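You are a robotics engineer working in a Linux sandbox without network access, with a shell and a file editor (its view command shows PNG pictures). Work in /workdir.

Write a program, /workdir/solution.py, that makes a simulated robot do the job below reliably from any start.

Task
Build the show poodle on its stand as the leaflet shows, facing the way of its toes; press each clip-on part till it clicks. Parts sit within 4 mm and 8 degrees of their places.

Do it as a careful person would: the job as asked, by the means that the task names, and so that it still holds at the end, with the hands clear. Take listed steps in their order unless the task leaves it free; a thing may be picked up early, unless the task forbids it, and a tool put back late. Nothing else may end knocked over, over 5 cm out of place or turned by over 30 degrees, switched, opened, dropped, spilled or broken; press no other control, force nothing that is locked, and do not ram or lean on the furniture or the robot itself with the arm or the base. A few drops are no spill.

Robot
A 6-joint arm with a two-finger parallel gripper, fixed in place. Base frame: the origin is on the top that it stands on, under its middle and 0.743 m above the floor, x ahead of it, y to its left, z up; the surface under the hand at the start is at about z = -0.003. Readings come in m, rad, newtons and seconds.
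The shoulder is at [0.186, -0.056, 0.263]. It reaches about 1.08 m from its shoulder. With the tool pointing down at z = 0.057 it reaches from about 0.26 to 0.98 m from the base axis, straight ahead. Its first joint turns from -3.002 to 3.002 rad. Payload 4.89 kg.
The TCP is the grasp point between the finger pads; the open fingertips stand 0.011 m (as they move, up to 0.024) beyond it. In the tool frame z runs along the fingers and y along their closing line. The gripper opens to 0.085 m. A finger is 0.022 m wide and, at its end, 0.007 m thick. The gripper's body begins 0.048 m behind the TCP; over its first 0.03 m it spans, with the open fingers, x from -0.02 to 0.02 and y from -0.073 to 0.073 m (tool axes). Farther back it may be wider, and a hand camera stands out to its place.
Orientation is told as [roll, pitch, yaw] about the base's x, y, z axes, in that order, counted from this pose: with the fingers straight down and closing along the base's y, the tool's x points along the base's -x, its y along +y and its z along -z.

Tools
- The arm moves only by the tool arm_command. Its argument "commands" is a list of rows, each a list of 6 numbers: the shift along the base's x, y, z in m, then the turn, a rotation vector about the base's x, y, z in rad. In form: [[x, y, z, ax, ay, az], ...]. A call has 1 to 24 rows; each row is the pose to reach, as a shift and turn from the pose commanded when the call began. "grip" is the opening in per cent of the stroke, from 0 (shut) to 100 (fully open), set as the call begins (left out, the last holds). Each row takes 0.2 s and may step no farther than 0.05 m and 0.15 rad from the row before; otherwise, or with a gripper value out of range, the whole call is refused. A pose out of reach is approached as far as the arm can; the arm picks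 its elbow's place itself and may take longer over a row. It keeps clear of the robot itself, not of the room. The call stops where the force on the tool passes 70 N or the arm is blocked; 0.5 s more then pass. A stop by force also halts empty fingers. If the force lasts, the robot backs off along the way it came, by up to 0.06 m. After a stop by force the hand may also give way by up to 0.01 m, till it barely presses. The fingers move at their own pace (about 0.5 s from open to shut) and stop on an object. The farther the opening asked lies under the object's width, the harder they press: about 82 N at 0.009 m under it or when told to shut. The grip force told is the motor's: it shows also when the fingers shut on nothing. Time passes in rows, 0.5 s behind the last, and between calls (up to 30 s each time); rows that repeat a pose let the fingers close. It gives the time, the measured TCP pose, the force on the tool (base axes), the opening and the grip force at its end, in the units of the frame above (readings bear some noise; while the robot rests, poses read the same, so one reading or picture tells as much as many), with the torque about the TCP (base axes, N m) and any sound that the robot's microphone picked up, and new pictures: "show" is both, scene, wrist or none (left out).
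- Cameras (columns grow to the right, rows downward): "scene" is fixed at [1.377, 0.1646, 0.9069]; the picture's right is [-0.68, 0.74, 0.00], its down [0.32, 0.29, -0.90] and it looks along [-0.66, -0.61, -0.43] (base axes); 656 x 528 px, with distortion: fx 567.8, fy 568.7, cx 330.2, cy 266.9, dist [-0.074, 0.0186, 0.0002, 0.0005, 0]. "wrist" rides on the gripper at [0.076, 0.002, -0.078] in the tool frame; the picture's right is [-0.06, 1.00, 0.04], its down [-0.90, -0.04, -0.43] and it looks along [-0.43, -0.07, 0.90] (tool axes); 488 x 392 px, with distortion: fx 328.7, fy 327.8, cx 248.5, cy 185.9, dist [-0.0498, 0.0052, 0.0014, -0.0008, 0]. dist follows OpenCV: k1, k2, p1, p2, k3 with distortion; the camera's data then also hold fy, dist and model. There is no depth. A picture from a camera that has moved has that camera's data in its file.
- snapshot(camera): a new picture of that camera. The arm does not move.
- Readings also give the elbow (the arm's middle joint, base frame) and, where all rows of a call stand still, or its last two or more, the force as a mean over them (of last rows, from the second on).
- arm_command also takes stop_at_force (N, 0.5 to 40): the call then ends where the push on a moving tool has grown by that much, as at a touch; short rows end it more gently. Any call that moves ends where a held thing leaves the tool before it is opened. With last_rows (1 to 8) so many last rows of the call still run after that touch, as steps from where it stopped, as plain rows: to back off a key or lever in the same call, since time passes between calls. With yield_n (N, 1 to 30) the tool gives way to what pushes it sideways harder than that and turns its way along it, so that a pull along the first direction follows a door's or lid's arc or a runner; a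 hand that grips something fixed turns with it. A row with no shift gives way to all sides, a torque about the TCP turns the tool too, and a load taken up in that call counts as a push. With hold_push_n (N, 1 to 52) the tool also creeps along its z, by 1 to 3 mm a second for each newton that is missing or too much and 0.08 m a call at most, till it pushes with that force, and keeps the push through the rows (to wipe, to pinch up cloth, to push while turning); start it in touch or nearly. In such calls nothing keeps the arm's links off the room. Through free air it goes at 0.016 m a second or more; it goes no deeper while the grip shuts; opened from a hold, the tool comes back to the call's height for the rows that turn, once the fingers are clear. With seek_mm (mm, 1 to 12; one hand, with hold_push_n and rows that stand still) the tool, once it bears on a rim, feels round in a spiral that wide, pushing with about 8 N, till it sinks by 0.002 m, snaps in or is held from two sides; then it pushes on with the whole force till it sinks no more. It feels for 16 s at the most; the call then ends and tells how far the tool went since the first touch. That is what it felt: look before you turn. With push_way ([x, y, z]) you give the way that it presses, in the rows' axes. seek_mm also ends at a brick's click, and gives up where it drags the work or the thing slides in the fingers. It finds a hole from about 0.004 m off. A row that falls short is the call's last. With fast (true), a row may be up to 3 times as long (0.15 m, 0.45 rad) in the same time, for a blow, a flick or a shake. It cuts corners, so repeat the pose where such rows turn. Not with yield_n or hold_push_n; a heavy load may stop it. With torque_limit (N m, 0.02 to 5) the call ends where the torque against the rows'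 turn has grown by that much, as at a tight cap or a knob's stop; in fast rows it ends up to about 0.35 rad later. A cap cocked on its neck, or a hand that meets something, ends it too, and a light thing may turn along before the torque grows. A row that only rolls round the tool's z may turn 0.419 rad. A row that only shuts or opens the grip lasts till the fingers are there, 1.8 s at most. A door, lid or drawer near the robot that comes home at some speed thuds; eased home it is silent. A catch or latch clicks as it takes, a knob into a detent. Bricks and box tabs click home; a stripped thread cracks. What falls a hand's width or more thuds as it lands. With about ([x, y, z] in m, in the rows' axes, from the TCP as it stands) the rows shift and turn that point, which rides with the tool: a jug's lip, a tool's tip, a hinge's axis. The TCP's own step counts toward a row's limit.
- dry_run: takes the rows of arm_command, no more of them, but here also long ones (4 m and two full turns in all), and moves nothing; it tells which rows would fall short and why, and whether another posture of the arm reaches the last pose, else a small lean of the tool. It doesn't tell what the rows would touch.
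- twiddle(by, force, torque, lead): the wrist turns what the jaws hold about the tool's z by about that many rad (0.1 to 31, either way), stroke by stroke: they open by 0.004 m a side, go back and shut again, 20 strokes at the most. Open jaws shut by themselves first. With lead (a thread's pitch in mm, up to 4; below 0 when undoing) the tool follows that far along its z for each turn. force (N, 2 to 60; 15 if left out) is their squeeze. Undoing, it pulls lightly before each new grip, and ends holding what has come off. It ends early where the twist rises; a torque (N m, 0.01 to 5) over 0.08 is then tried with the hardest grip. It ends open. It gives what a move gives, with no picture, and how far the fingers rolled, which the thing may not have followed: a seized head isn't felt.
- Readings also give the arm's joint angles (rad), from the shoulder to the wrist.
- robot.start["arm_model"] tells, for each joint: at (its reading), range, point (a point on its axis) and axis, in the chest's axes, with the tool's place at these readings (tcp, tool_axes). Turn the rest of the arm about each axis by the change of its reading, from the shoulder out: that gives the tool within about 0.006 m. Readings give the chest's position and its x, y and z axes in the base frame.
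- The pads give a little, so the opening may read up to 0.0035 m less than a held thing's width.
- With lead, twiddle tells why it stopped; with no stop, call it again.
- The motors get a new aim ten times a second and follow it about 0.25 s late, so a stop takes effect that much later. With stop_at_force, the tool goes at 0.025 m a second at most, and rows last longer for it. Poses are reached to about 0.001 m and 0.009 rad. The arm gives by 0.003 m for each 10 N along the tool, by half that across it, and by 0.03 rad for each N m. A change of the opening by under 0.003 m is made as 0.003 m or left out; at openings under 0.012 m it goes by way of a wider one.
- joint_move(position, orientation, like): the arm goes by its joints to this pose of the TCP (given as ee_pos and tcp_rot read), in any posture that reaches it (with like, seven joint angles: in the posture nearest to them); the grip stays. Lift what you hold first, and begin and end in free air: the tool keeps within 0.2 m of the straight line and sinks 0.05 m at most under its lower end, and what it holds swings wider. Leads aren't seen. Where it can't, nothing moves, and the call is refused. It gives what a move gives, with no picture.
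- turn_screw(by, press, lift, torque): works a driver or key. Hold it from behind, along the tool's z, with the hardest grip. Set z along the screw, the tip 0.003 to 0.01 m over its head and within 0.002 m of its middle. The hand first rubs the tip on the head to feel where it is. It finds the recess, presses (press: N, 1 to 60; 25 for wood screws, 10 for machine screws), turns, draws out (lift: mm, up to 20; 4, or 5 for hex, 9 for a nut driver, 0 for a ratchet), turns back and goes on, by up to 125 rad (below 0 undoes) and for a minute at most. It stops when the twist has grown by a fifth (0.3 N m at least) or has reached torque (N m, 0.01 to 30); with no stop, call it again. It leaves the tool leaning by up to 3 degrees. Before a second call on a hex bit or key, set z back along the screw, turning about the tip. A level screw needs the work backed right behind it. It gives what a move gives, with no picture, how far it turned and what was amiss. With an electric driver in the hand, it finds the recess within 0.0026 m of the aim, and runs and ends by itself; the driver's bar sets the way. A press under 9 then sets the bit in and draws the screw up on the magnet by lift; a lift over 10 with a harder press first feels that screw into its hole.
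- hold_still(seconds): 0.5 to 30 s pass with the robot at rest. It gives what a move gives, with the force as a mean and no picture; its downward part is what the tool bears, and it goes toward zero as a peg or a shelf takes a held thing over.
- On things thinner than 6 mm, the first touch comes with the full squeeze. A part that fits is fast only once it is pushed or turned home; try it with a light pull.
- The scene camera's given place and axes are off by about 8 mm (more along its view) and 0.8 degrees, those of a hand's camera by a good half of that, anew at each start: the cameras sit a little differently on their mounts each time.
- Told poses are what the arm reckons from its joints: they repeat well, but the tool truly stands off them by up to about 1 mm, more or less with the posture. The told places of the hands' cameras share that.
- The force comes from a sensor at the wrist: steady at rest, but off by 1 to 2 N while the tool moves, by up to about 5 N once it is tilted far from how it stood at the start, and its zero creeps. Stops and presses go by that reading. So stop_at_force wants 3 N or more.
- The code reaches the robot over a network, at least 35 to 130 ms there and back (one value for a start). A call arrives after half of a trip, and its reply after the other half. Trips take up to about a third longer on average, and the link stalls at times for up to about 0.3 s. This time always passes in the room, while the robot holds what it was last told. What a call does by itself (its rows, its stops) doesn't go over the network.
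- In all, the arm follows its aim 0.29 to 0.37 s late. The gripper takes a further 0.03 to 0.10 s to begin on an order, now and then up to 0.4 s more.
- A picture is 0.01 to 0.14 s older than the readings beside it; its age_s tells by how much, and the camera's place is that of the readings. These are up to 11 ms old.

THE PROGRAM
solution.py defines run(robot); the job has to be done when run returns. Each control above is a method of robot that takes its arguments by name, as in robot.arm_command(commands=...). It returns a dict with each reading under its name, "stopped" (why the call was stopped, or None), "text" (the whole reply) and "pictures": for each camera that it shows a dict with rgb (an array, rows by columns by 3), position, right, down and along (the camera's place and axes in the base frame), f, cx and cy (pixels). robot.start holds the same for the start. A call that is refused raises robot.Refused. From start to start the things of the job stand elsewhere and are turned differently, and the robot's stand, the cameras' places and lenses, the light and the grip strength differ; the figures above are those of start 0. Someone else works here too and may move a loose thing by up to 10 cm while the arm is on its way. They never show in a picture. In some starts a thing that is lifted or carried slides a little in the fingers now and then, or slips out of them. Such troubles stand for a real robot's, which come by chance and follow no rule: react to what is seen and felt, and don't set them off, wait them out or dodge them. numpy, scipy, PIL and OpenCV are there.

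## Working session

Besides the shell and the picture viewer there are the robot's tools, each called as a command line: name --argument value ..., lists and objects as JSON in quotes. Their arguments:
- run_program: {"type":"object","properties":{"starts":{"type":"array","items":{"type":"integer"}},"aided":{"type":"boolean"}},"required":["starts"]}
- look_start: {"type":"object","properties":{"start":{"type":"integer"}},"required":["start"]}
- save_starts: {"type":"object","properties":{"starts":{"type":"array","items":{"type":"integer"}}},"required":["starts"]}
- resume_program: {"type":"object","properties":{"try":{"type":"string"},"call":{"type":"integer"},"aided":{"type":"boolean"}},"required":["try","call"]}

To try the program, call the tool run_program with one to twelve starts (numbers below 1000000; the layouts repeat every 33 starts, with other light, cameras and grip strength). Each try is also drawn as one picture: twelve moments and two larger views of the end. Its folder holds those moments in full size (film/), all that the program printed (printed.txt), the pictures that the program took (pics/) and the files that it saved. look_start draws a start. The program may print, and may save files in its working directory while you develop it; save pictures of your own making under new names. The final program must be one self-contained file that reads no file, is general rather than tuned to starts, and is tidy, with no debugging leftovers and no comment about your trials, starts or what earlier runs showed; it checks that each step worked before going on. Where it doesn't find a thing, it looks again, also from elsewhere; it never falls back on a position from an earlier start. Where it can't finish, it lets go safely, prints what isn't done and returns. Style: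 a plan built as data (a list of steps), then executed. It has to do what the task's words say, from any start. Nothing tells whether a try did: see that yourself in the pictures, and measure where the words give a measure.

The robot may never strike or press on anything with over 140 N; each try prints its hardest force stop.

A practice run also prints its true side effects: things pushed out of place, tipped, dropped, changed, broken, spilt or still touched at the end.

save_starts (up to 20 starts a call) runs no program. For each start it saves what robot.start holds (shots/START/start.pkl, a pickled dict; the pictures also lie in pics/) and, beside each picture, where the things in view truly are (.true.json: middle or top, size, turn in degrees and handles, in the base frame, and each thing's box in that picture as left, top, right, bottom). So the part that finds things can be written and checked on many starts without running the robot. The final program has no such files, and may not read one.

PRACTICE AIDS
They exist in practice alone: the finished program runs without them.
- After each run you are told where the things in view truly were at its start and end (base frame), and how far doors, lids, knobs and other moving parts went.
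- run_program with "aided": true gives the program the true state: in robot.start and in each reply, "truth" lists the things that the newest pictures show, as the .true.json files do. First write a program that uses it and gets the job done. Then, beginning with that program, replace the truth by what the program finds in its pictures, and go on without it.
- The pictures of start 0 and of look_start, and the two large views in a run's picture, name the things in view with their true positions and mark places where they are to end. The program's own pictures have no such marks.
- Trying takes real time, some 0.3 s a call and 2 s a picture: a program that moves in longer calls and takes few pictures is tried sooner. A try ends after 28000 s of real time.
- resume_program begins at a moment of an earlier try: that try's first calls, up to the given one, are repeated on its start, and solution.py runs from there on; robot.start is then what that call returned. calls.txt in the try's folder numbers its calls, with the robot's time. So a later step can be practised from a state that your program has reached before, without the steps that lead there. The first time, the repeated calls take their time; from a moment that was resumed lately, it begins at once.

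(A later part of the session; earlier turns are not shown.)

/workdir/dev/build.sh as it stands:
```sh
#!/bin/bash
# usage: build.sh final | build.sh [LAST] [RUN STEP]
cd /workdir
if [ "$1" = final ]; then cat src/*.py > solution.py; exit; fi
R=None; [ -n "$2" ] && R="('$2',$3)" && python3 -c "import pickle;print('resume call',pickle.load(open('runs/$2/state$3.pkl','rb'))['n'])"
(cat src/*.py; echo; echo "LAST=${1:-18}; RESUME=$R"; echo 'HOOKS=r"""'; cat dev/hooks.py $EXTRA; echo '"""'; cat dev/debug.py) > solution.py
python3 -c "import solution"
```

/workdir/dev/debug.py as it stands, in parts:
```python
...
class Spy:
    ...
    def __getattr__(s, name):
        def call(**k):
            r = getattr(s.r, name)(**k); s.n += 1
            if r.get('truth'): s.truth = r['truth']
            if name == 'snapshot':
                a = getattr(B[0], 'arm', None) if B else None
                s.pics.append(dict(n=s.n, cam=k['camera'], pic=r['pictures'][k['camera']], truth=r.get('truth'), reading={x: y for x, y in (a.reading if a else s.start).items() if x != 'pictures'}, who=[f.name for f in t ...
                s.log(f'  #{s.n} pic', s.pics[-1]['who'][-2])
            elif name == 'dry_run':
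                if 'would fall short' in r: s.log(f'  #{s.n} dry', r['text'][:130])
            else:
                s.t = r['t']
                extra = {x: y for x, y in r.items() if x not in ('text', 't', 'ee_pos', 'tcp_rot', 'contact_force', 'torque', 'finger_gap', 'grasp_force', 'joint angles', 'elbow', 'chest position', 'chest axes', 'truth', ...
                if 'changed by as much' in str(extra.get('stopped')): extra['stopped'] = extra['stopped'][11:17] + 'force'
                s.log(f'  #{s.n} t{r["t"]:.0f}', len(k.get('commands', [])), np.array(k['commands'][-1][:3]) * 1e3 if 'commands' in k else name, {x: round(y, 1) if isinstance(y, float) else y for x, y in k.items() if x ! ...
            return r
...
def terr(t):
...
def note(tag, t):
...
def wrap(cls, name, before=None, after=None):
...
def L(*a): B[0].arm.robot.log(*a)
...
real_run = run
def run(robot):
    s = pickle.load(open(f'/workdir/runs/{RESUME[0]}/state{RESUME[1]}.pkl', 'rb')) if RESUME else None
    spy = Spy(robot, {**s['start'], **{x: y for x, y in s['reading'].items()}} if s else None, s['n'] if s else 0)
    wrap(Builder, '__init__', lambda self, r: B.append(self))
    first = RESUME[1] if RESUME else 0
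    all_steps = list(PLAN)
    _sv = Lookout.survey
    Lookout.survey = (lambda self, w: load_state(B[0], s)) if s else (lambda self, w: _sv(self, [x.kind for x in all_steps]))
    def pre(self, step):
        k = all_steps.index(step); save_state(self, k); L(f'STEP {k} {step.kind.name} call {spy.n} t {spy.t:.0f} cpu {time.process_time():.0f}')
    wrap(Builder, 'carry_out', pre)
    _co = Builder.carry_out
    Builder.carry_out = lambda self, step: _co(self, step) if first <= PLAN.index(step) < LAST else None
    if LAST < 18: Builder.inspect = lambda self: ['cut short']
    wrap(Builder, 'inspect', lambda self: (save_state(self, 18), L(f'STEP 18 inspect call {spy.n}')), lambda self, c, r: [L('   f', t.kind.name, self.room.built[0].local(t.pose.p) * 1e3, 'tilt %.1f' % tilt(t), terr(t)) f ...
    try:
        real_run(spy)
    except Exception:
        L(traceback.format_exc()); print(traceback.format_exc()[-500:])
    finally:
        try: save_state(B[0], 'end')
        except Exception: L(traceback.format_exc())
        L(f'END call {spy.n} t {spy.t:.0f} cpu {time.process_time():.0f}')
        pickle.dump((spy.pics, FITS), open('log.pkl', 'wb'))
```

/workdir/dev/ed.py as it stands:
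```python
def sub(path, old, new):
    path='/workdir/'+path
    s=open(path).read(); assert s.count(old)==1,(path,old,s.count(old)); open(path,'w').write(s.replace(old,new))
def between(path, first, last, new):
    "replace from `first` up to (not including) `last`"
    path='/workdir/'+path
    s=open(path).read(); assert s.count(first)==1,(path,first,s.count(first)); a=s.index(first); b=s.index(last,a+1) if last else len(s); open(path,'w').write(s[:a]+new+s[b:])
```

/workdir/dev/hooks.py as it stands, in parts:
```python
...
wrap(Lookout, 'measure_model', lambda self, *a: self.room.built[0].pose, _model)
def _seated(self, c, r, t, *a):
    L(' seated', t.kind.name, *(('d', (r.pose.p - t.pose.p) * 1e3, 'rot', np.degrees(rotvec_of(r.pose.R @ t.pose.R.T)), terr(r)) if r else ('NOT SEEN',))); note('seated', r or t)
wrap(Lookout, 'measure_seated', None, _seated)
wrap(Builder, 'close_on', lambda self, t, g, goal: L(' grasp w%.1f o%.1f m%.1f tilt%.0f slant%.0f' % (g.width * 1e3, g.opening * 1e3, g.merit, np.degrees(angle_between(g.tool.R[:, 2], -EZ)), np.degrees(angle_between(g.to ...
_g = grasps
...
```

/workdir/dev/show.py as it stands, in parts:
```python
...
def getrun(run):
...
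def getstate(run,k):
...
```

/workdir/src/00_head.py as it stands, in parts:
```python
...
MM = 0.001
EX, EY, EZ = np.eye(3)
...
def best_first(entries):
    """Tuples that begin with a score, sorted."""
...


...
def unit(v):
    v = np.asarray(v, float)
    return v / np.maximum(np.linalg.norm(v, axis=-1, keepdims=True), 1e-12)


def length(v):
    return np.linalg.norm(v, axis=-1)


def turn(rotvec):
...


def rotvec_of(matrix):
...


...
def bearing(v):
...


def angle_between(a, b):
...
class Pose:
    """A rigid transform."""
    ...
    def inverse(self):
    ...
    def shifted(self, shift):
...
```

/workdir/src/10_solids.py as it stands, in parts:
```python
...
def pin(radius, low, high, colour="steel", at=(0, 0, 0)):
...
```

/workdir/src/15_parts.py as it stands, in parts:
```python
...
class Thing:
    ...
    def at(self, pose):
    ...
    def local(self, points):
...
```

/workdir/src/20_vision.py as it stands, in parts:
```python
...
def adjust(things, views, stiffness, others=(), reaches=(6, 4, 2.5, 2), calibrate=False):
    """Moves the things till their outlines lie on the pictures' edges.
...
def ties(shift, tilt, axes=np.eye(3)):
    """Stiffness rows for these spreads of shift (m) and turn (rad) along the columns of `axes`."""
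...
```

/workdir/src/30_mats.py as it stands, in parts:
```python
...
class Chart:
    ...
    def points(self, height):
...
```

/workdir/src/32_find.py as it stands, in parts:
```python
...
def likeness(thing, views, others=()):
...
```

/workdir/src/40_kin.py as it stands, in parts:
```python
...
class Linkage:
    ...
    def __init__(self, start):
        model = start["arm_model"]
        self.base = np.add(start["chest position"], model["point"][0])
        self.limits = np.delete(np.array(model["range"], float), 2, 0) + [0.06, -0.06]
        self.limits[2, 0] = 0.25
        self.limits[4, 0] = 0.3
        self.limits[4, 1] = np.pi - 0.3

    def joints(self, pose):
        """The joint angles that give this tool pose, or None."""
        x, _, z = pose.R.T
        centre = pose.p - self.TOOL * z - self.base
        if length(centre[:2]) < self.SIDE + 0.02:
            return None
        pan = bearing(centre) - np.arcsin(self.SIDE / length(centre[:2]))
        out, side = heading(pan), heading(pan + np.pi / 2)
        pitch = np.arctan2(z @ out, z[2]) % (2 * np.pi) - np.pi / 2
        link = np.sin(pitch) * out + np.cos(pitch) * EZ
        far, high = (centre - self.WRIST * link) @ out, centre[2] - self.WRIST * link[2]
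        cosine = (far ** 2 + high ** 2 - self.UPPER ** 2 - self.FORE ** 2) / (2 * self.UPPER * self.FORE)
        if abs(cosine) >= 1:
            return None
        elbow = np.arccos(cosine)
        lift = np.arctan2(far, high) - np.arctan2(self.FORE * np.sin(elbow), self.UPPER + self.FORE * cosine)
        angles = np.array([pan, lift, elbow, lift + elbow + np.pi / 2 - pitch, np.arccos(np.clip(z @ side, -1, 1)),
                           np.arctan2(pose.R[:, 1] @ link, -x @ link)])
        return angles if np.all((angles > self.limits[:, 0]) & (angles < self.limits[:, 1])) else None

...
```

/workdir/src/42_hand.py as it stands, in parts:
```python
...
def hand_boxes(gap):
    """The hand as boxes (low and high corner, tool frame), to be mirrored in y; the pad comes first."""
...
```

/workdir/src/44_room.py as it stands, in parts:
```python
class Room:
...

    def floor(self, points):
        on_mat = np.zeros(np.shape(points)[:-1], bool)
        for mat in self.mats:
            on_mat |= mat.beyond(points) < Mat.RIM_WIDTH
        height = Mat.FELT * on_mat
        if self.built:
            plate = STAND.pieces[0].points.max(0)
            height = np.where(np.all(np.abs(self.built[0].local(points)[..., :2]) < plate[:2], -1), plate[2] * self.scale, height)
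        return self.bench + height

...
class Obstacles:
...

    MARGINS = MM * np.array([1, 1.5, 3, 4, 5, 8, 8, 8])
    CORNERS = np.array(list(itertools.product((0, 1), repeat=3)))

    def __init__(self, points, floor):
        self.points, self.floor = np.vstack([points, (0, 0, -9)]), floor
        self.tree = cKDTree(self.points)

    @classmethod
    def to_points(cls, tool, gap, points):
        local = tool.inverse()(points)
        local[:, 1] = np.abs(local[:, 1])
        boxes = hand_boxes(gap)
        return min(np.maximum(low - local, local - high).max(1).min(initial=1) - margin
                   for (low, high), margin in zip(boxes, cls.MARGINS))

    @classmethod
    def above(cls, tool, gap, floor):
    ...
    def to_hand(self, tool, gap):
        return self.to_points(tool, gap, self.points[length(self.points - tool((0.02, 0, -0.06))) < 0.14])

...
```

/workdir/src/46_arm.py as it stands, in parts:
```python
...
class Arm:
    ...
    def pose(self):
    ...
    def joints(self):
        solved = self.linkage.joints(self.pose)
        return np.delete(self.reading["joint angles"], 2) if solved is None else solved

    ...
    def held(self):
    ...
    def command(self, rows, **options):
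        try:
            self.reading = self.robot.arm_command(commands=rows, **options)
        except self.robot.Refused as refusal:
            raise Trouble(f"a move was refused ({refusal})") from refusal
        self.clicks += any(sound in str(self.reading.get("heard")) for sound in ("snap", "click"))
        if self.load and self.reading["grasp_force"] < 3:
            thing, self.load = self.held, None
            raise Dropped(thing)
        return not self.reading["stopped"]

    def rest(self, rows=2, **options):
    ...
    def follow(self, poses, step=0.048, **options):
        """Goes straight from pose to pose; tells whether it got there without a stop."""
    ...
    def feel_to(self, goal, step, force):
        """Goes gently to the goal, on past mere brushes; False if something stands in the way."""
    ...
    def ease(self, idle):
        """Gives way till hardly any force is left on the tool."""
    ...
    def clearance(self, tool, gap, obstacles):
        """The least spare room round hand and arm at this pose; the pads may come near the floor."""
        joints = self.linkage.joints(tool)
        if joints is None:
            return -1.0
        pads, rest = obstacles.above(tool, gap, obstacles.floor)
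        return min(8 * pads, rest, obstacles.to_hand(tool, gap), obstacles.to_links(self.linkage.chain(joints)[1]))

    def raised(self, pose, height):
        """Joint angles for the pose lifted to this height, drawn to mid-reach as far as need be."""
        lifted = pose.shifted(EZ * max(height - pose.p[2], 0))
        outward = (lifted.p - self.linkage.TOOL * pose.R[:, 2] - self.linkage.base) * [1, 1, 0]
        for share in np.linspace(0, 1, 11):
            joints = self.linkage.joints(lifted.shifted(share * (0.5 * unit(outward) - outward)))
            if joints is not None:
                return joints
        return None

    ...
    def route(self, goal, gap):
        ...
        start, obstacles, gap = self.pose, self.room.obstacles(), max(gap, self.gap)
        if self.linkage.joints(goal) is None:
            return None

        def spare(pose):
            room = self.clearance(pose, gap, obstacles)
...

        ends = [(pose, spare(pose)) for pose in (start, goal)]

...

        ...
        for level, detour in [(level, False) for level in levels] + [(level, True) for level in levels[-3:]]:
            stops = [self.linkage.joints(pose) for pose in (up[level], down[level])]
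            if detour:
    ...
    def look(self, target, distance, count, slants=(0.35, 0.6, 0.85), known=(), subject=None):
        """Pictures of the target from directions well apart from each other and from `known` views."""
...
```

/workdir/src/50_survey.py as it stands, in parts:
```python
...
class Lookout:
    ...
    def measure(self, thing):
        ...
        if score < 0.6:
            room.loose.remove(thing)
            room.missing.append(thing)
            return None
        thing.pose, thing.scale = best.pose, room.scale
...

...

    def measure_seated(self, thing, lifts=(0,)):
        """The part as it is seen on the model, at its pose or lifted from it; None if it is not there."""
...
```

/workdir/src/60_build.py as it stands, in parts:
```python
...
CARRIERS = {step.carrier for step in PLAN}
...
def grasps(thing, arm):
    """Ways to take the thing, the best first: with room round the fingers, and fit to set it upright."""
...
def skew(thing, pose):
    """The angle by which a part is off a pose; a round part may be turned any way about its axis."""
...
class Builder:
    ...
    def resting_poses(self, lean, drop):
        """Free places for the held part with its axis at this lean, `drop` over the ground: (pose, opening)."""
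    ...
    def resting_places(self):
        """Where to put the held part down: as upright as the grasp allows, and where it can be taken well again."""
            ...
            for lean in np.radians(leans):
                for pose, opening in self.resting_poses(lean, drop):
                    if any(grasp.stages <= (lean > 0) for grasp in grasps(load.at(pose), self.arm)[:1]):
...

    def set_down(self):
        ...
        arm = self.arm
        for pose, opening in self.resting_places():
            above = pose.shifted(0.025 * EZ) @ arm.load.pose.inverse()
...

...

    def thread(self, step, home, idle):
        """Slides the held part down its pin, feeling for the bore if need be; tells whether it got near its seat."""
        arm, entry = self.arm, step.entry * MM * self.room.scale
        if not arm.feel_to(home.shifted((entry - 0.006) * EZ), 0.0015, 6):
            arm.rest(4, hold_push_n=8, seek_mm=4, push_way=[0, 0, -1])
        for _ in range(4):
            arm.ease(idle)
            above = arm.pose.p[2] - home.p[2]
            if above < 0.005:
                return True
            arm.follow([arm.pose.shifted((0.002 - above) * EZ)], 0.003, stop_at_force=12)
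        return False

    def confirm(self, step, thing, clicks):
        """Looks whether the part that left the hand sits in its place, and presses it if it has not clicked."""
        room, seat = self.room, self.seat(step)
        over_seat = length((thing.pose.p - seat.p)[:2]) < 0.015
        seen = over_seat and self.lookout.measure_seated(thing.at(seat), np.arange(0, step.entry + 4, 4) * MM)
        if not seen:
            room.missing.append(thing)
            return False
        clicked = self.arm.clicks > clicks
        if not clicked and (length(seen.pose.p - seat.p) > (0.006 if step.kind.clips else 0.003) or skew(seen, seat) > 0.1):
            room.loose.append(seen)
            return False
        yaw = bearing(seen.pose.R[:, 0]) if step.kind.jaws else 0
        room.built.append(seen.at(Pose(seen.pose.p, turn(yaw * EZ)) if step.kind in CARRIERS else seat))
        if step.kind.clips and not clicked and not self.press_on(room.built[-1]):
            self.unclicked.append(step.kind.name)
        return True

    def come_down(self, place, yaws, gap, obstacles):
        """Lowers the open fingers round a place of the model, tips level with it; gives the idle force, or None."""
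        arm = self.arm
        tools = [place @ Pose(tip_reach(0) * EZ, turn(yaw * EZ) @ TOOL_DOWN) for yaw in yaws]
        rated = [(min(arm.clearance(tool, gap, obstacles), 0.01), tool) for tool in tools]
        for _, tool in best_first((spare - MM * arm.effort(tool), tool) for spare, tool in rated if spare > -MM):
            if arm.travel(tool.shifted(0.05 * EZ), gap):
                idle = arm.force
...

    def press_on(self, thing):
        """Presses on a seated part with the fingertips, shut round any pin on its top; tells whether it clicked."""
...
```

```bash
cd /workdir && cat > /tmp/e.py <<'E'
exec(open('/workdir/dev/ed.py').read())
sub('src/40_kin.py','''2, 0) + [0.06, -0.06]
        self.limits[2, 0] = 0.25
        self.limits[4, 0] = 0.3
        self.limits[4, 1] = np.pi - 0.3

    def joints(self, pose):
        """The joint angles that give this tool pose, or None."""''','''2, 0)
        self.limits[2, 0] = 0.19
        self.limits[4] = 0.24, np.pi - 0.24

    def joints(self, pose, margin=0.06):
        """The joint angles that give this tool pose and stay `margin` within their limits, or None."""''')
sub('src/40_kin.py','''np.all((angles > self.limits[:, 0]) & (angles < self.limits[:, 1]))''','''np.minimum(angles - self.limits[:, 0], self.limits[:, 1] - angles).min() > margin''')
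sub('src/46_arm.py','''solved = self.linkage.joints(self.pose)''','''solved = self.linkage.joints(self.pose, 0)''')
sub('src/46_arm.py','''        joints = self.linkage.joints(tool)
        if joints is None:''','''        joints = self.linkage.joints(tool, 0)
        if joints is None:''')
sub('src/46_arm.py','''(0.5 * unit(outward) - outward)))''','''(0.5 * unit(outward) - outward)), 0.025)''')
sub('src/46_arm.py','''[self.linkage.joints(pose) for pose in (up''','''[self.linkage.joints(pose, 0) for pose in (up''')
sub('src/46_arm.py','''ends = [(pose, spare(pose)) for''','''ends = [(pose, max(spare(pose), -0.01)) for''')
between('src/60_build.py','    def thread(self','    def confirm(','''    def thread(self, step, home, idle):
        """Slides the held part down its pin, feeling for the bore if need be; tells whether it is on the pin."""
        arm, entry = self.arm, step.entry * MM * self.room.scale
        if not arm.feel_to(home.shifted((entry - 0.006) * EZ), 0.0015, 6) and arm.pose.p[2] - home.p[2] > entry - 0.0035:
            arm.rest(4, hold_push_n=8, seek_mm=4, push_way=[0, 0, -1])
        for tries_left in (2, 1, 0):
            arm.ease(idle)
            above = arm.pose.p[2] - home.p[2]
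            if above < 0.007 or not tries_left:
                return above < entry - 0.003
            arm.follow([arm.pose.shifted((0.002 - above) * EZ)], 0.003, stop_at_force=12)

''')
sub('src/60_build.py','''in self.resting_poses(lean, drop):''','''in itertools.islice(self.resting_poses(lean, drop), 10):''')
sub('src/60_build.py','''in self.resting_places():''','''in itertools.islice(self.resting_places(), 15):''')
sub('dev/debug.py','''    try:
        real_run(spy)
    except Exception:''','''    def bark(*a): raise KeyboardInterrupt('cpu watchdog')
    try:
        import signal; signal.signal(signal.SIGVTALRM, bark); signal.setitimer(signal.ITIMER_VIRTUAL, 1100)
    except Exception as e: L('no watchdog', e)
    try:
        real_run(spy)
    except BaseException:''')
sub('dev/debug.py','''            r = getattr(s.r, name)(**k); s.n += 1
''','''            if s.n > 2100: raise KeyboardInterrupt('too many calls')
            r = getattr(s.r, name)(**k); s.n += 1
''')
E
python3 /tmp/e.py; cat > /tmp/t3.py <<'E'
__name__='x'; exec(open('/workdir/dev/show.py').read())
import cProfile,pstats
b=getstate('018_start4',6); arm=b.arm; room=b.room
V,F=getrun('018_start7')
def work():
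    for t in room.loose[:8]:
        t0=time.time(); G=grasps(t,arm); print(t.kind.name,len(G),round(time.time()-t0,2))
cProfile.runctx('work()',globals(),{}, '/tmp/prof'); pstats.Stats('/tmp/prof').sort_stats('cumtime').print_stats(16)
E
python3 /tmp/t3.py | cut -c1-150
```

```text
ear 396 14.41
topknot 447 6.05
mane ring 443 7.46
pompom 132 5.11
head 377 5.94
foreleg 41 1.16
foreleg 52 2.17
collar 304 5.64
Mon Jan  4 15:45:12 2027    /tmp/prof

         9559978 function calls (9559970 primitive calls) in 47.939 seconds

   Ordered by: cumulative time
   List reduced from 187 to 16 due to restriction <16>

   ncalls  tottime  percall  cumtime  percall filename:lineno(function)
        1    0.000    0.000   47.939   47.939 {built-in method builtins.exec}
        1    0.000    0.000   47.939   47.939 <string>:1(<module>)
        1    0.005    0.005   47.938   47.938 /tmp/t3.py:5(work)
        8    0.278    0.035   47.933    5.992 /workdir/src/60_build.py:51(grasps)
    51853    0.081    0.000   36.838    0.001 {built-in method builtins.max}
    10732    0.048    0.000   36.628    0.003 /workdir/src/60_build.py:80(<genexpr>)
    19133    4.290    0.000   31.051    0.002 /workdir/src/44_room.py:75(to_hand)
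   844627   24.110    0.000   24.110    0.000 {method 'reduce' of 'numpy.ufunc' objects}
     8049    0.082    0.000   21.221    0.003 /workdir/src/46_arm.py:125(clearance)
    27182    0.172    0.000   20.367    0.001 /workdir/src/44_room.py:59(to_points)
    68058    0.078    0.000   19.240    0.000 {built-in method builtins.min}
   244638    4.574    0.000   19.162    0.000 /workdir/src/44_room.py:64(<genexpr>)
   312616    0.119    0.000   14.755    0.000 {method 'max' of 'numpy.ndarray' objects}
   124221    0.126    0.000   10.785    0.000 /workdir/src/00_head.py:43(length)
```

```bash
cd /workdir && cat > /tmp/e.py <<'E'
exec(open('/workdir/dev/ed.py').read())
between('src/44_room.py','''        local = tool.inverse()(points)
        local[:, 1]''','''    @classmethod
    def above''','''        local = tool.R.T @ points.T - (tool.p @ tool.R)[:, None]
        local[1] = np.abs(local[1])
        return min(np.maximum(low - local, local - high).max(0).min(initial=1) - margin
                   for (low, high), margin in zip(hand_boxes(gap)[..., None], cls.MARGINS))

''')
sub('src/44_room.py','''        return self.to_points(tool, gap, self.points[length(self.points - tool((0.02, 0, -0.06))) < 0.14])''','''        middle = tool((0.02, 0, -0.06))
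        near = self.squares - self.points @ (2 * middle) < 0.14 ** 2 - middle @ middle
        return self.to_points(tool, gap, self.points.compress(near, 0))''')
sub('src/44_room.py','''        self.tree = cKDTree(self.points)
''','''        self.tree, self.squares = cKDTree(self.points), length(self.points) ** 2
''')
sub('src/00_head.py','''    return np.linalg.norm(v, axis=-1)
''','''    return np.sqrt(np.einsum("...i,...i", v, v))
''')
sub('src/00_head.py','''np.maximum(np.linalg.norm(v, axis=-1, keepdims=True), 1e-12)''','''np.maximum(length(v), 1e-12)[..., None]''')
E
python3 /tmp/e.py; python3 /tmp/t3.py | cut -c1-150; cat src/20_vision.py
```

```text
ear 396 4.88
topknot 447 2.04
mane ring 443 1.99
pompom 132 1.32
head 377 1.68
foreleg 41 0.69
foreleg 52 0.83
collar 304 1.58
Mon Jan  4 15:45:37 2027    /tmp/prof

         9138798 function calls (9138790 primitive calls) in 15.005 seconds

   Ordered by: cumulative time
   List reduced from 187 to 16 due to restriction <16>

   ncalls  tottime  percall  cumtime  percall filename:lineno(function)
        1    0.000    0.000   15.005   15.005 {built-in method builtins.exec}
        1    0.000    0.000   15.005   15.005 <string>:1(<module>)
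        1    0.005    0.005   15.005   15.005 /tmp/t3.py:5(work)
        8    0.243    0.030   15.000    1.875 /workdir/src/60_build.py:51(grasps)
    51853    0.072    0.000    9.112    0.000 {built-in method builtins.max}
    10732    0.025    0.000    8.950    0.001 /workdir/src/60_build.py:80(<genexpr>)
     8049    0.045    0.000    6.547    0.001 /workdir/src/46_arm.py:125(clearance)
    19133    0.849    0.000    3.827    0.000 /workdir/src/44_room.py:74(to_hand)
    27182    0.361    0.000    3.386    0.000 /workdir/src/44_room.py:59(to_points)
    68058    0.064    0.000    2.771    0.000 {built-in method builtins.min}
   244638    1.820    0.000    2.707    0.000 /workdir/src/44_room.py:63(<genexpr>)
     8049    1.302    0.000    2.227    0.000 /workdir/src/44_room.py:79(to_links)
    24110    0.273    0.000    2.044    0.000 /workdir/src/44_room.py:66(above)
    26183    0.386    0.000    1.862    0.000 /workdir/src/44_room.py:19(floor)
        8    0.001    0.000    1.819    0.227 /workdir/src/44_room.py:29(obstacles)


# ------------------------------------------------------------------------- pictures, outlines

class Camera:
    """What is learnt about a camera: how it truly sits against its told place, and its white."""

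    def __init__(self):
        self.correction = Pose()
        self.white = np.ones(3)


class View:
    """An undistorted picture with its camera's place; `screens` are things that block the sight."""

    def __init__(self, picture, camera):
        self.camera, self.screens = camera, []
        axes = np.array([picture["right"], picture["down"], picture["along"]], float).T
        self.told = Pose(picture["position"], Rotation.from_matrix(axes).as_matrix())
        self.focal = np.array([picture["f"], picture.get("fy", picture["f"])], float)
        self.middle = np.array([picture["cx"], picture["cy"]], float)
        matrix = np.array([[self.focal[0], 0, self.middle[0]], [0, self.focal[1], self.middle[1]], [0, 0, 1]])
        raw = np.ascontiguousarray(picture["rgb"])
        self.size = np.array(raw.shape[1::-1])
        maps = cv2.initUndistortRectifyMap(matrix, np.array(picture.get("dist", np.zeros(5)), float), None, matrix,
                                           raw.shape[1::-1], cv2.CV_32FC1)
        self.rgb = cv2.remap(raw.astype(np.float32), *maps, cv2.INTER_CUBIC, borderMode=cv2.BORDER_REPLICATE).clip(0)
        self.clear = np.ones(raw.shape[:2], np.uint8)
        self.develop()

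    def develop(self):
        """Splits the picture into brightness, warmth and yellow-against-pink."""
        red, green, blue = np.moveaxis(self.rgb / self.camera.white, 2, 0)
        planes = np.dstack([(red + green + blue) / 3, red - (green + blue) / 2, green - 0.3 * red - 0.7 * blue])
        self.planes = cv2.GaussianBlur(planes.astype(np.float32), (0, 0), 0.6)
        self.warmth = self.planes[..., 1] / (self.planes[..., 0] + 10)
        self.warm = np.clip((self.warmth - 0.05) / 0.06, 0, 1)

    @property
    def pose(self):
        return self.told @ self.camera.correction

    def project(self, points):
        local = self.pose.inverse()(points)
        return local[..., :2] / np.maximum(local[..., 2:], 0.005) * self.focal + self.middle

    def rays(self, pixels):
        flat = (np.asarray(pixels, float) - self.middle) / self.focal
        return unit(np.concatenate([flat, np.ones_like(flat[..., :1])], -1) @ self.pose.R.T)

    def on_level(self, pixels, height):
        rays, origin = self.rays(pixels), self.pose.p
        return origin + rays * (height - origin[2]) / np.minimum(rays[..., 2:], -1e-3)

    def uncovered(self, things, margin=0):
        """1 where none of the things covers the picture."""
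        mask = np.ones(self.rgb.shape[:2], np.uint8)
        for thing in things:
            for patch in patches(thing, self):
                cv2.fillConvexPoly(mask, patch.corners.round().astype(np.int32), 0)
        return cv2.erode(mask, None, iterations=margin)

    def add_screen(self, thing):
        self.screens.append(thing)
        self.clear = self.clear & self.uncovered([thing])

    def sees(self, pixels):
        return self.holds(pixels) & (sample(self.clear, pixels) > 0)

    def holds(self, pixels, margin=4):
        return np.all((pixels >= margin) & (pixels < self.size - margin), -1)


def sample(image, pixels):
    """The image's values at these places, which may have any array shape."""
    flat = np.asarray(pixels, np.float32).reshape(-1, 2)
    rows = len(flat) // 1024 + 1
    padded = np.zeros((rows * 1024, 2), np.float32)
    padded[:len(flat)] = flat.clip(-1e4, 1e4)
    values = cv2.remap(image, padded.reshape(rows, 1024, 2), None, cv2.INTER_LINEAR, borderMode=cv2.BORDER_REPLICATE)
    return values.reshape(rows * 1024, -1)[:len(flat)].reshape(np.shape(pixels)[:-1] + image.shape[2:])


class Patch:
    """The convex patch that one piece of a thing covers in a view."""

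    def __init__(self, thing, piece, view):
        self.thing, self.piece = thing, piece
        self.eye = thing.local(view.pose.p)
        pixels = view.project(thing.world(piece.points))
        order = cv2.convexHull(pixels.astype(np.float32), returnPoints=False).ravel()
        self.corners, self.points = pixels[order], piece.points[order]
        self.sides = np.roll(self.corners, -1, 0) - self.corners
        self.normals = unit(self.sides[:, ::-1] * [1, -1])
        self.low, self.high = self.corners.min(0), self.corners.max(0)

    def distance(self, pixels):
        return (pixels @ self.normals.T - (self.normals * self.corners).sum(1)).max(-1)

    def border(self, spacing):
        """Evenly spaced points of the border, in the thing's frame, and their outward normals."""
        ends = np.cumsum(length(self.sides))
        count = int(np.clip(ends[-1] / spacing, 6, 240))
        along = (np.arange(count) + 0.5) * ends[-1] / count
        side = np.searchsorted(ends, along)
        rest = ((ends[side] - along) / np.maximum(length(self.sides)[side], 1e-9))[:, None]
        return rest * self.points[side] + (1 - rest) * np.roll(self.points, -1, 0)[side], self.normals[side]

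    def stands_before(self, points):
        planes = self.piece.planes
        front = planes[planes[:, :3] @ self.eye + planes[:, 3] > 0]
        return (self.thing.local(points) @ front[:, :3].T + front[:, 3]).max(-1, initial=-1) < -0.3 * MM


def patches(thing, view):
    return [Patch(thing, piece, view) for piece in thing.pieces if piece.facing is None]


def outline(thing, view, others=(), spacing=2.5):
    """The thing's edges that this view can show: points in its frame, normals and colours."""
    eye = thing.local(view.pose.p)
    own = patches(thing, view)
    mouths = [Patch(thing, piece, view) for piece in thing.pieces
              if piece.facing is not None and piece.facing @ unit(eye - piece.centre) > 0.4]
    shown = [patch for patch in own + mouths if patch.piece.colour != "steel"]
    borders = [patch.border(spacing) for patch in shown]
    points, normals = (np.vstack(column) for column in zip(*borders))
    source = np.repeat(np.arange(len(shown)), [len(border[0]) for border in borders])
    colours = np.array([patch.piece.colour for patch in shown])[source]
    world = thing.world(points)
    pixels = view.project(world)
    beside = pixels + normals
    keep = view.holds(pixels) & ((world - view.pose.p) @ view.pose.R[:, 2] > 0.03)
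    near = [other for other in others if other is not thing and other.overlaps(thing, view.pose.p)]
    for patch in own + [patch for other in near + view.screens for patch in patches(other, view)]:
        margin = 0.0 if patch.thing is thing else 2.0
        tested = keep & np.all((beside > patch.low - margin) & (beside < patch.high + margin), 1)
        if patch in shown:
            tested &= source != shown.index(patch)
        tested[tested] = patch.distance(beside[tested]) < margin
        if tested.any():
            keep[tested] = (colours[tested] != patch.piece.colour) & ~patch.stands_before(world[tested])
    return points[keep], normals[keep], colours[keep]


Edges = namedtuple("Edges", "points normals pixels weights offsets")


def find_edges(thing, view, reach, others=()):
    """Looks for the picture's edge within `reach` pixels across each point of the outline."""
    points, normals, colours = outline(thing, view, others)
    pixels = view.project(thing.world(points))
    steps = np.arange(-np.ceil(reach) - 2, np.ceil(reach) + 2.1, 0.5)
    across = pixels[:, None] + steps[:, None] * normals[:, None]
    along = normals[:, None, ::-1] * [1, -1]
    profile = sum(sample(view.planes, across + k * along) for k in (-1, 0, 1)) / 3
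    level = ndimage.gaussian_filter1d(profile[..., 0], 4, axis=1, mode="nearest") + 25
    fall = -2 * ndimage.gaussian_filter1d(profile, 1.4, axis=1, order=1, mode="nearest")
    light, warm, yellow = np.moveaxis(fall, 2, 0)
    coloured = np.sqrt(np.maximum(warm, -0.4 * warm) ** 2 + (0.6 * yellow) ** 2 + (0.14 * light) ** 2)
    kind = colours[:, None]
    strength = np.select([kind == "bore", kind == "plate"], [-0.2 * light - 0.2 * warm, -0.2 * light], coloured).clip(0)
    peak = np.zeros(strength.shape, bool)
    peak[:, 1:-1] = (strength[:, 1:-1] > strength[:, :-2]) & (strength[:, 1:-1] >= strength[:, 2:])
    contrast = strength / level
    merit = peak * (np.abs(steps) <= reach) * contrast / (contrast + 0.06) * np.exp(-0.7 * (steps / reach) ** 2)
    rows, best = np.arange(len(points)), merit.argmax(1).clip(1, len(steps) - 2)
    before, at, after = (strength[rows, best + k] for k in (-1, 0, 1))
    offsets = steps[best] + (0.25 * (before - after) / np.minimum(before - 2 * at + after, -1e-6)).clip(-0.5, 0.5)
    weights = np.clip((contrast[rows, best] - 0.008) / 0.022, 0, 1) * (merit[rows, best] > 0)
    return Edges(points, normals, pixels + offsets[:, None] * normals, weights, offsets)


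def agreement(thing, views, others=()):
    """The share of the thing's outline that lies on edges of the pictures."""
    found = [find_edges(thing, view, 2.5, others) for view in views]
    hits = sum((edges.weights * np.exp(-(edges.offsets / 1.6) ** 4)).sum() for edges in found)
    return hits / max(sum(len(edges.weights) for edges in found), 12)


def adjust(things, views, stiffness, others=(), reaches=(6, 4, 2.5, 2), calibrate=False):
    """Moves the things till their outlines lie on the pictures' edges.

    `stiffness` holds rows that tie each thing's shift and turn to where it was (1 / spread).
    With `calibrate` the things' common size and the camera's mounting are fitted as well.
    """
    camera = views[0].camera
    count = 6 * len(things)
    origins = [(thing.centre, thing.pose.R) for thing in things]
    for reach in reaches:
        found = [(k, view, find_edges(thing, view, reach, [*things, *others]))
                 for k, thing in enumerate(things) for view in views if thing.shows_in(view)]
        for _ in range(3):
            normal, pull = np.zeros((count + 7, count + 7)), np.zeros(count + 7)
            for k, view, edges in found:
                columns = np.r_[6 * k:6 * k + 6, count:count + 7]
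                slopes, errors = edge_errors(things[k], view, edges)
                weights = edges.weights / (1 + (errors / (0.3 * reach)) ** 2)
                normal[np.ix_(columns, columns)] += slopes.T @ (weights[:, None] * slopes)
                pull[columns] -= slopes.T @ (weights * errors)
            for k, (thing, (centre, R)) in enumerate(zip(things, origins)):
                own = slice(6 * k, 6 * k + 6)
                normal[own, own] += stiffness.T @ stiffness
                pull[own] -= stiffness.T @ stiffness @ np.r_[thing.centre - centre, rotvec_of(thing.pose.R @ R.T)]
            shared = np.r_[10, [200] * 3, [100] * 3] ** 2.0
            normal[count:, count:] += np.diag(shared)
            pull[count:] -= shared * np.r_[things[0].scale - 1, camera.correction.p, rotvec_of(camera.correction.R)]
            size = count + 7 if calibrate else count
            step = np.linalg.solve(normal[:size, :size], pull[:size])
            for k, thing in enumerate(things):
                thing.nudge(step[6 * k:6 * k + 3], step[6 * k + 3:6 * k + 6], step[count] if calibrate else 0)
            if calibrate:
                camera.correction = camera.correction @ Pose(step[-6:-3], turn(step[-3:]))


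def edge_errors(thing, view, edges):
    """Pixel errors across the edges, and their slopes by the thing's pose, size and the mounting."""
    pose, world = view.pose, thing.world(edges.points)
    local = pose.inverse()(world)
    scaled = edges.normals * view.focal / local[:, 2:]
    in_camera = np.c_[scaled, -(scaled * local[:, :2]).sum(1) / local[:, 2]]
    slope, arm = in_camera @ pose.R.T, world - thing.centre
    slopes = np.c_[slope, np.cross(arm, slope), (slope * arm).sum(1) / thing.scale, -in_camera, -np.cross(local, in_camera)]
    return slopes, ((view.project(world) - edges.pixels) * edges.normals).sum(1)


def ties(shift, tilt, axes=np.eye(3)):
    """Stiffness rows for these spreads of shift (m) and turn (rad) along the columns of `axes`."""
    spreads = np.r_[np.broadcast_to(shift, 3), np.broadcast_to(tilt, 3)]
    return np.kron(np.eye(2), axes.T) / spreads[:, None]


LEVEL = ties(0.01, (1e-5, 1e-5, 0.3))
```

```bash
cd /workdir && cat > /tmp/e.py <<'E'
exec(open('/workdir/dev/ed.py').read())
between('src/60_build.py','    def confirm(','    def come_down(','''    def confirm(self, step, thing, clicks):
        """Looks whether the part that left the hand sits in its place, and presses it if it has not clicked."""
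        room, seat = self.room, self.seat(step)
        poses = [seat.shifted(lift * MM * EZ) for lift in np.arange(0, step.entry + 4, 4)]
        room.loose.append(thing)
        for presses_left in (2, 1, 0):
            if length((thing.pose.p - seat.p)[:2]) > 0.015 or not self.lookout.measure_seated(thing, poses):
                room.lose(thing)
                return False
            off = thing.pose.p - seat.p
            if self.arm.clicks > clicks if step.kind.clips else length(off) < 0.003 and skew(thing, seat) < 0.1:
                break
            if not step.kind.clips or length(off[:2]) > 0.004 or angle_between(thing.axis, EZ) > 0.15:
                return False
            if presses_left:
                self.press_on(thing)
        else:
            self.unclicked.append(step.kind.name)
        yaw = bearing(thing.pose.R[:, 0]) if step.kind.jaws else 0
        thing.pose = Pose(thing.pose.p, turn(yaw * EZ)) if step.kind in CARRIERS else seat
        room.loose.remove(thing)
        room.built.append(thing)
        return True

''')
sub('src/44_room.py','''    def floor(self''','''    def lose(self, thing):
        """Notes that a loose part is not where it was thought to be."""
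        self.loose.remove(thing)
        self.missing.append(thing)

    def floor(self''')
sub('src/50_survey.py','''            room.loose.remove(thing)
            room.missing.append(thing)
''','''            room.lose(thing)
''')
between('src/50_survey.py','    def measure_seated(',None,'''    def measure_seated(self, thing, poses):
        """Measures a part that should be on the model, near one of these poses; False if it is not there."""
        views, guesses = [], [(0, thing)]
        others = [other for other in self.room.things if other is not thing]
        for count in (2, 2):
            views += self.arm.look(thing.centre, 0.14 + thing.kind.radius, count, (0.6, 0.85, 1.1), views, thing)
            for pose in poses if views else ():
                guess = thing.at(pose)
                adjust([guess], views, ties(4 * MM, (0.01, 0.01, 0.1)), others, (6, 4, 2.5, 2))
                guesses = best_first(guesses + [(likeness(guess, views, others), guess)])
                if guesses[0][0] > 0.7:
                    thing.pose = guess.pose
                    return True
        score, guess = guesses[0]
        thing.pose = guess.pose
        return score > 0.5


''')
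sub('src/46_arm.py','''            thing, self.load = self.held, None
''','''            thing, self.load = self.load.at(self.held.pose), None
''')
between('dev/hooks.py','def _seated','wrap(Builder, \'close_on\'','''def _seated(self, c, r, t, P):
    L(' seated', t.kind.name, 'd', (t.pose.p - P[0].p) * 1e3, 'rot', np.degrees(rotvec_of(t.pose.R @ P[0].R.T)), terr(t), '' if r else 'NOT SEEN'); note('seated', t)
wrap(Lookout, 'measure_seated', None, _seated)
''')
E
python3 /tmp/e.py; tail -c 400 src/60_build.py; dev/build.sh; grep -h -B1 -A3 "GONE\|has moved" runs/018*/trace.txt runs/009_start1/trace.txt | cut -c1-150 | head -30
```

```text
steps:
            builder.carry_out(steps[0])
            steps.pop(0)
        amiss = builder.inspect()
    except (Trouble, Lost) as trouble:
        amiss = [str(trouble), "still to be fitted: " + (", ".join(step.kind.name for step in steps) or "nothing")]
    builder.withdraw()
    print("Not done: " + "; ".join(amiss) if amiss else "The poodle is built, and every clip-on part has clicked.")
  #179 pic look
 measure ankle cuff [ 691.9 -600.2   14.5] moved [0. 0. 0.] tilt 1 err [-89.1 -21.2  -0.5] truetilt 0 GONE
 SEARCH ankle cuff [ 691.9 -600.2   14.5] 1
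  #181 t325 10 [-71.5 -71.3 110.3] {'grip': 100.0} -> [ 608.8 -680.6  192.9] F [0.0, -1.3, -0.1] gap 84.8/0 
  #182 pic look
--
  #692 pic look
 measure mane ring [ 556.  -128.7   13.6] moved [0. 0. 0.] tilt 0 err [46.  24.3 -0.4] truetilt 0 GONE
 SEARCH mane ring [ 556.  -128.7   13.6] 1
  #694 t1253 12 [ -6.2  95.8 105.3] {'grip': 100.0} -> [564.7 -18.4 201.8] F [-1.1, -0.1, -0.7] gap 85.2/0 
  #695 pic look
--
  #67 pic pick
 TROUBLE the ankle cuff has moved
Traceback (most recent call last):
  File "solution.py", line 1645, in run
    real_run(spy)
--
  File "solution.py", line 1422, in pick
    raise Trouble(f"the {thing.kind.name} has moved")
<run_path>.Trouble: the ankle cuff has moved

  #69 t138 21 [ 98.2 315.5 220.2] {'grip': 100.0} -> [ 460.1 -425.9  282.7] F [0.4, -0.2, 0.2] gap 85.1/0 
  #70 t139 1 [0. 0. 0.] {'grip': 100.0} -> [ 460.  -426.1  282.5] F [0.3, 0.0, 0.2] gap 85.1/0 
```

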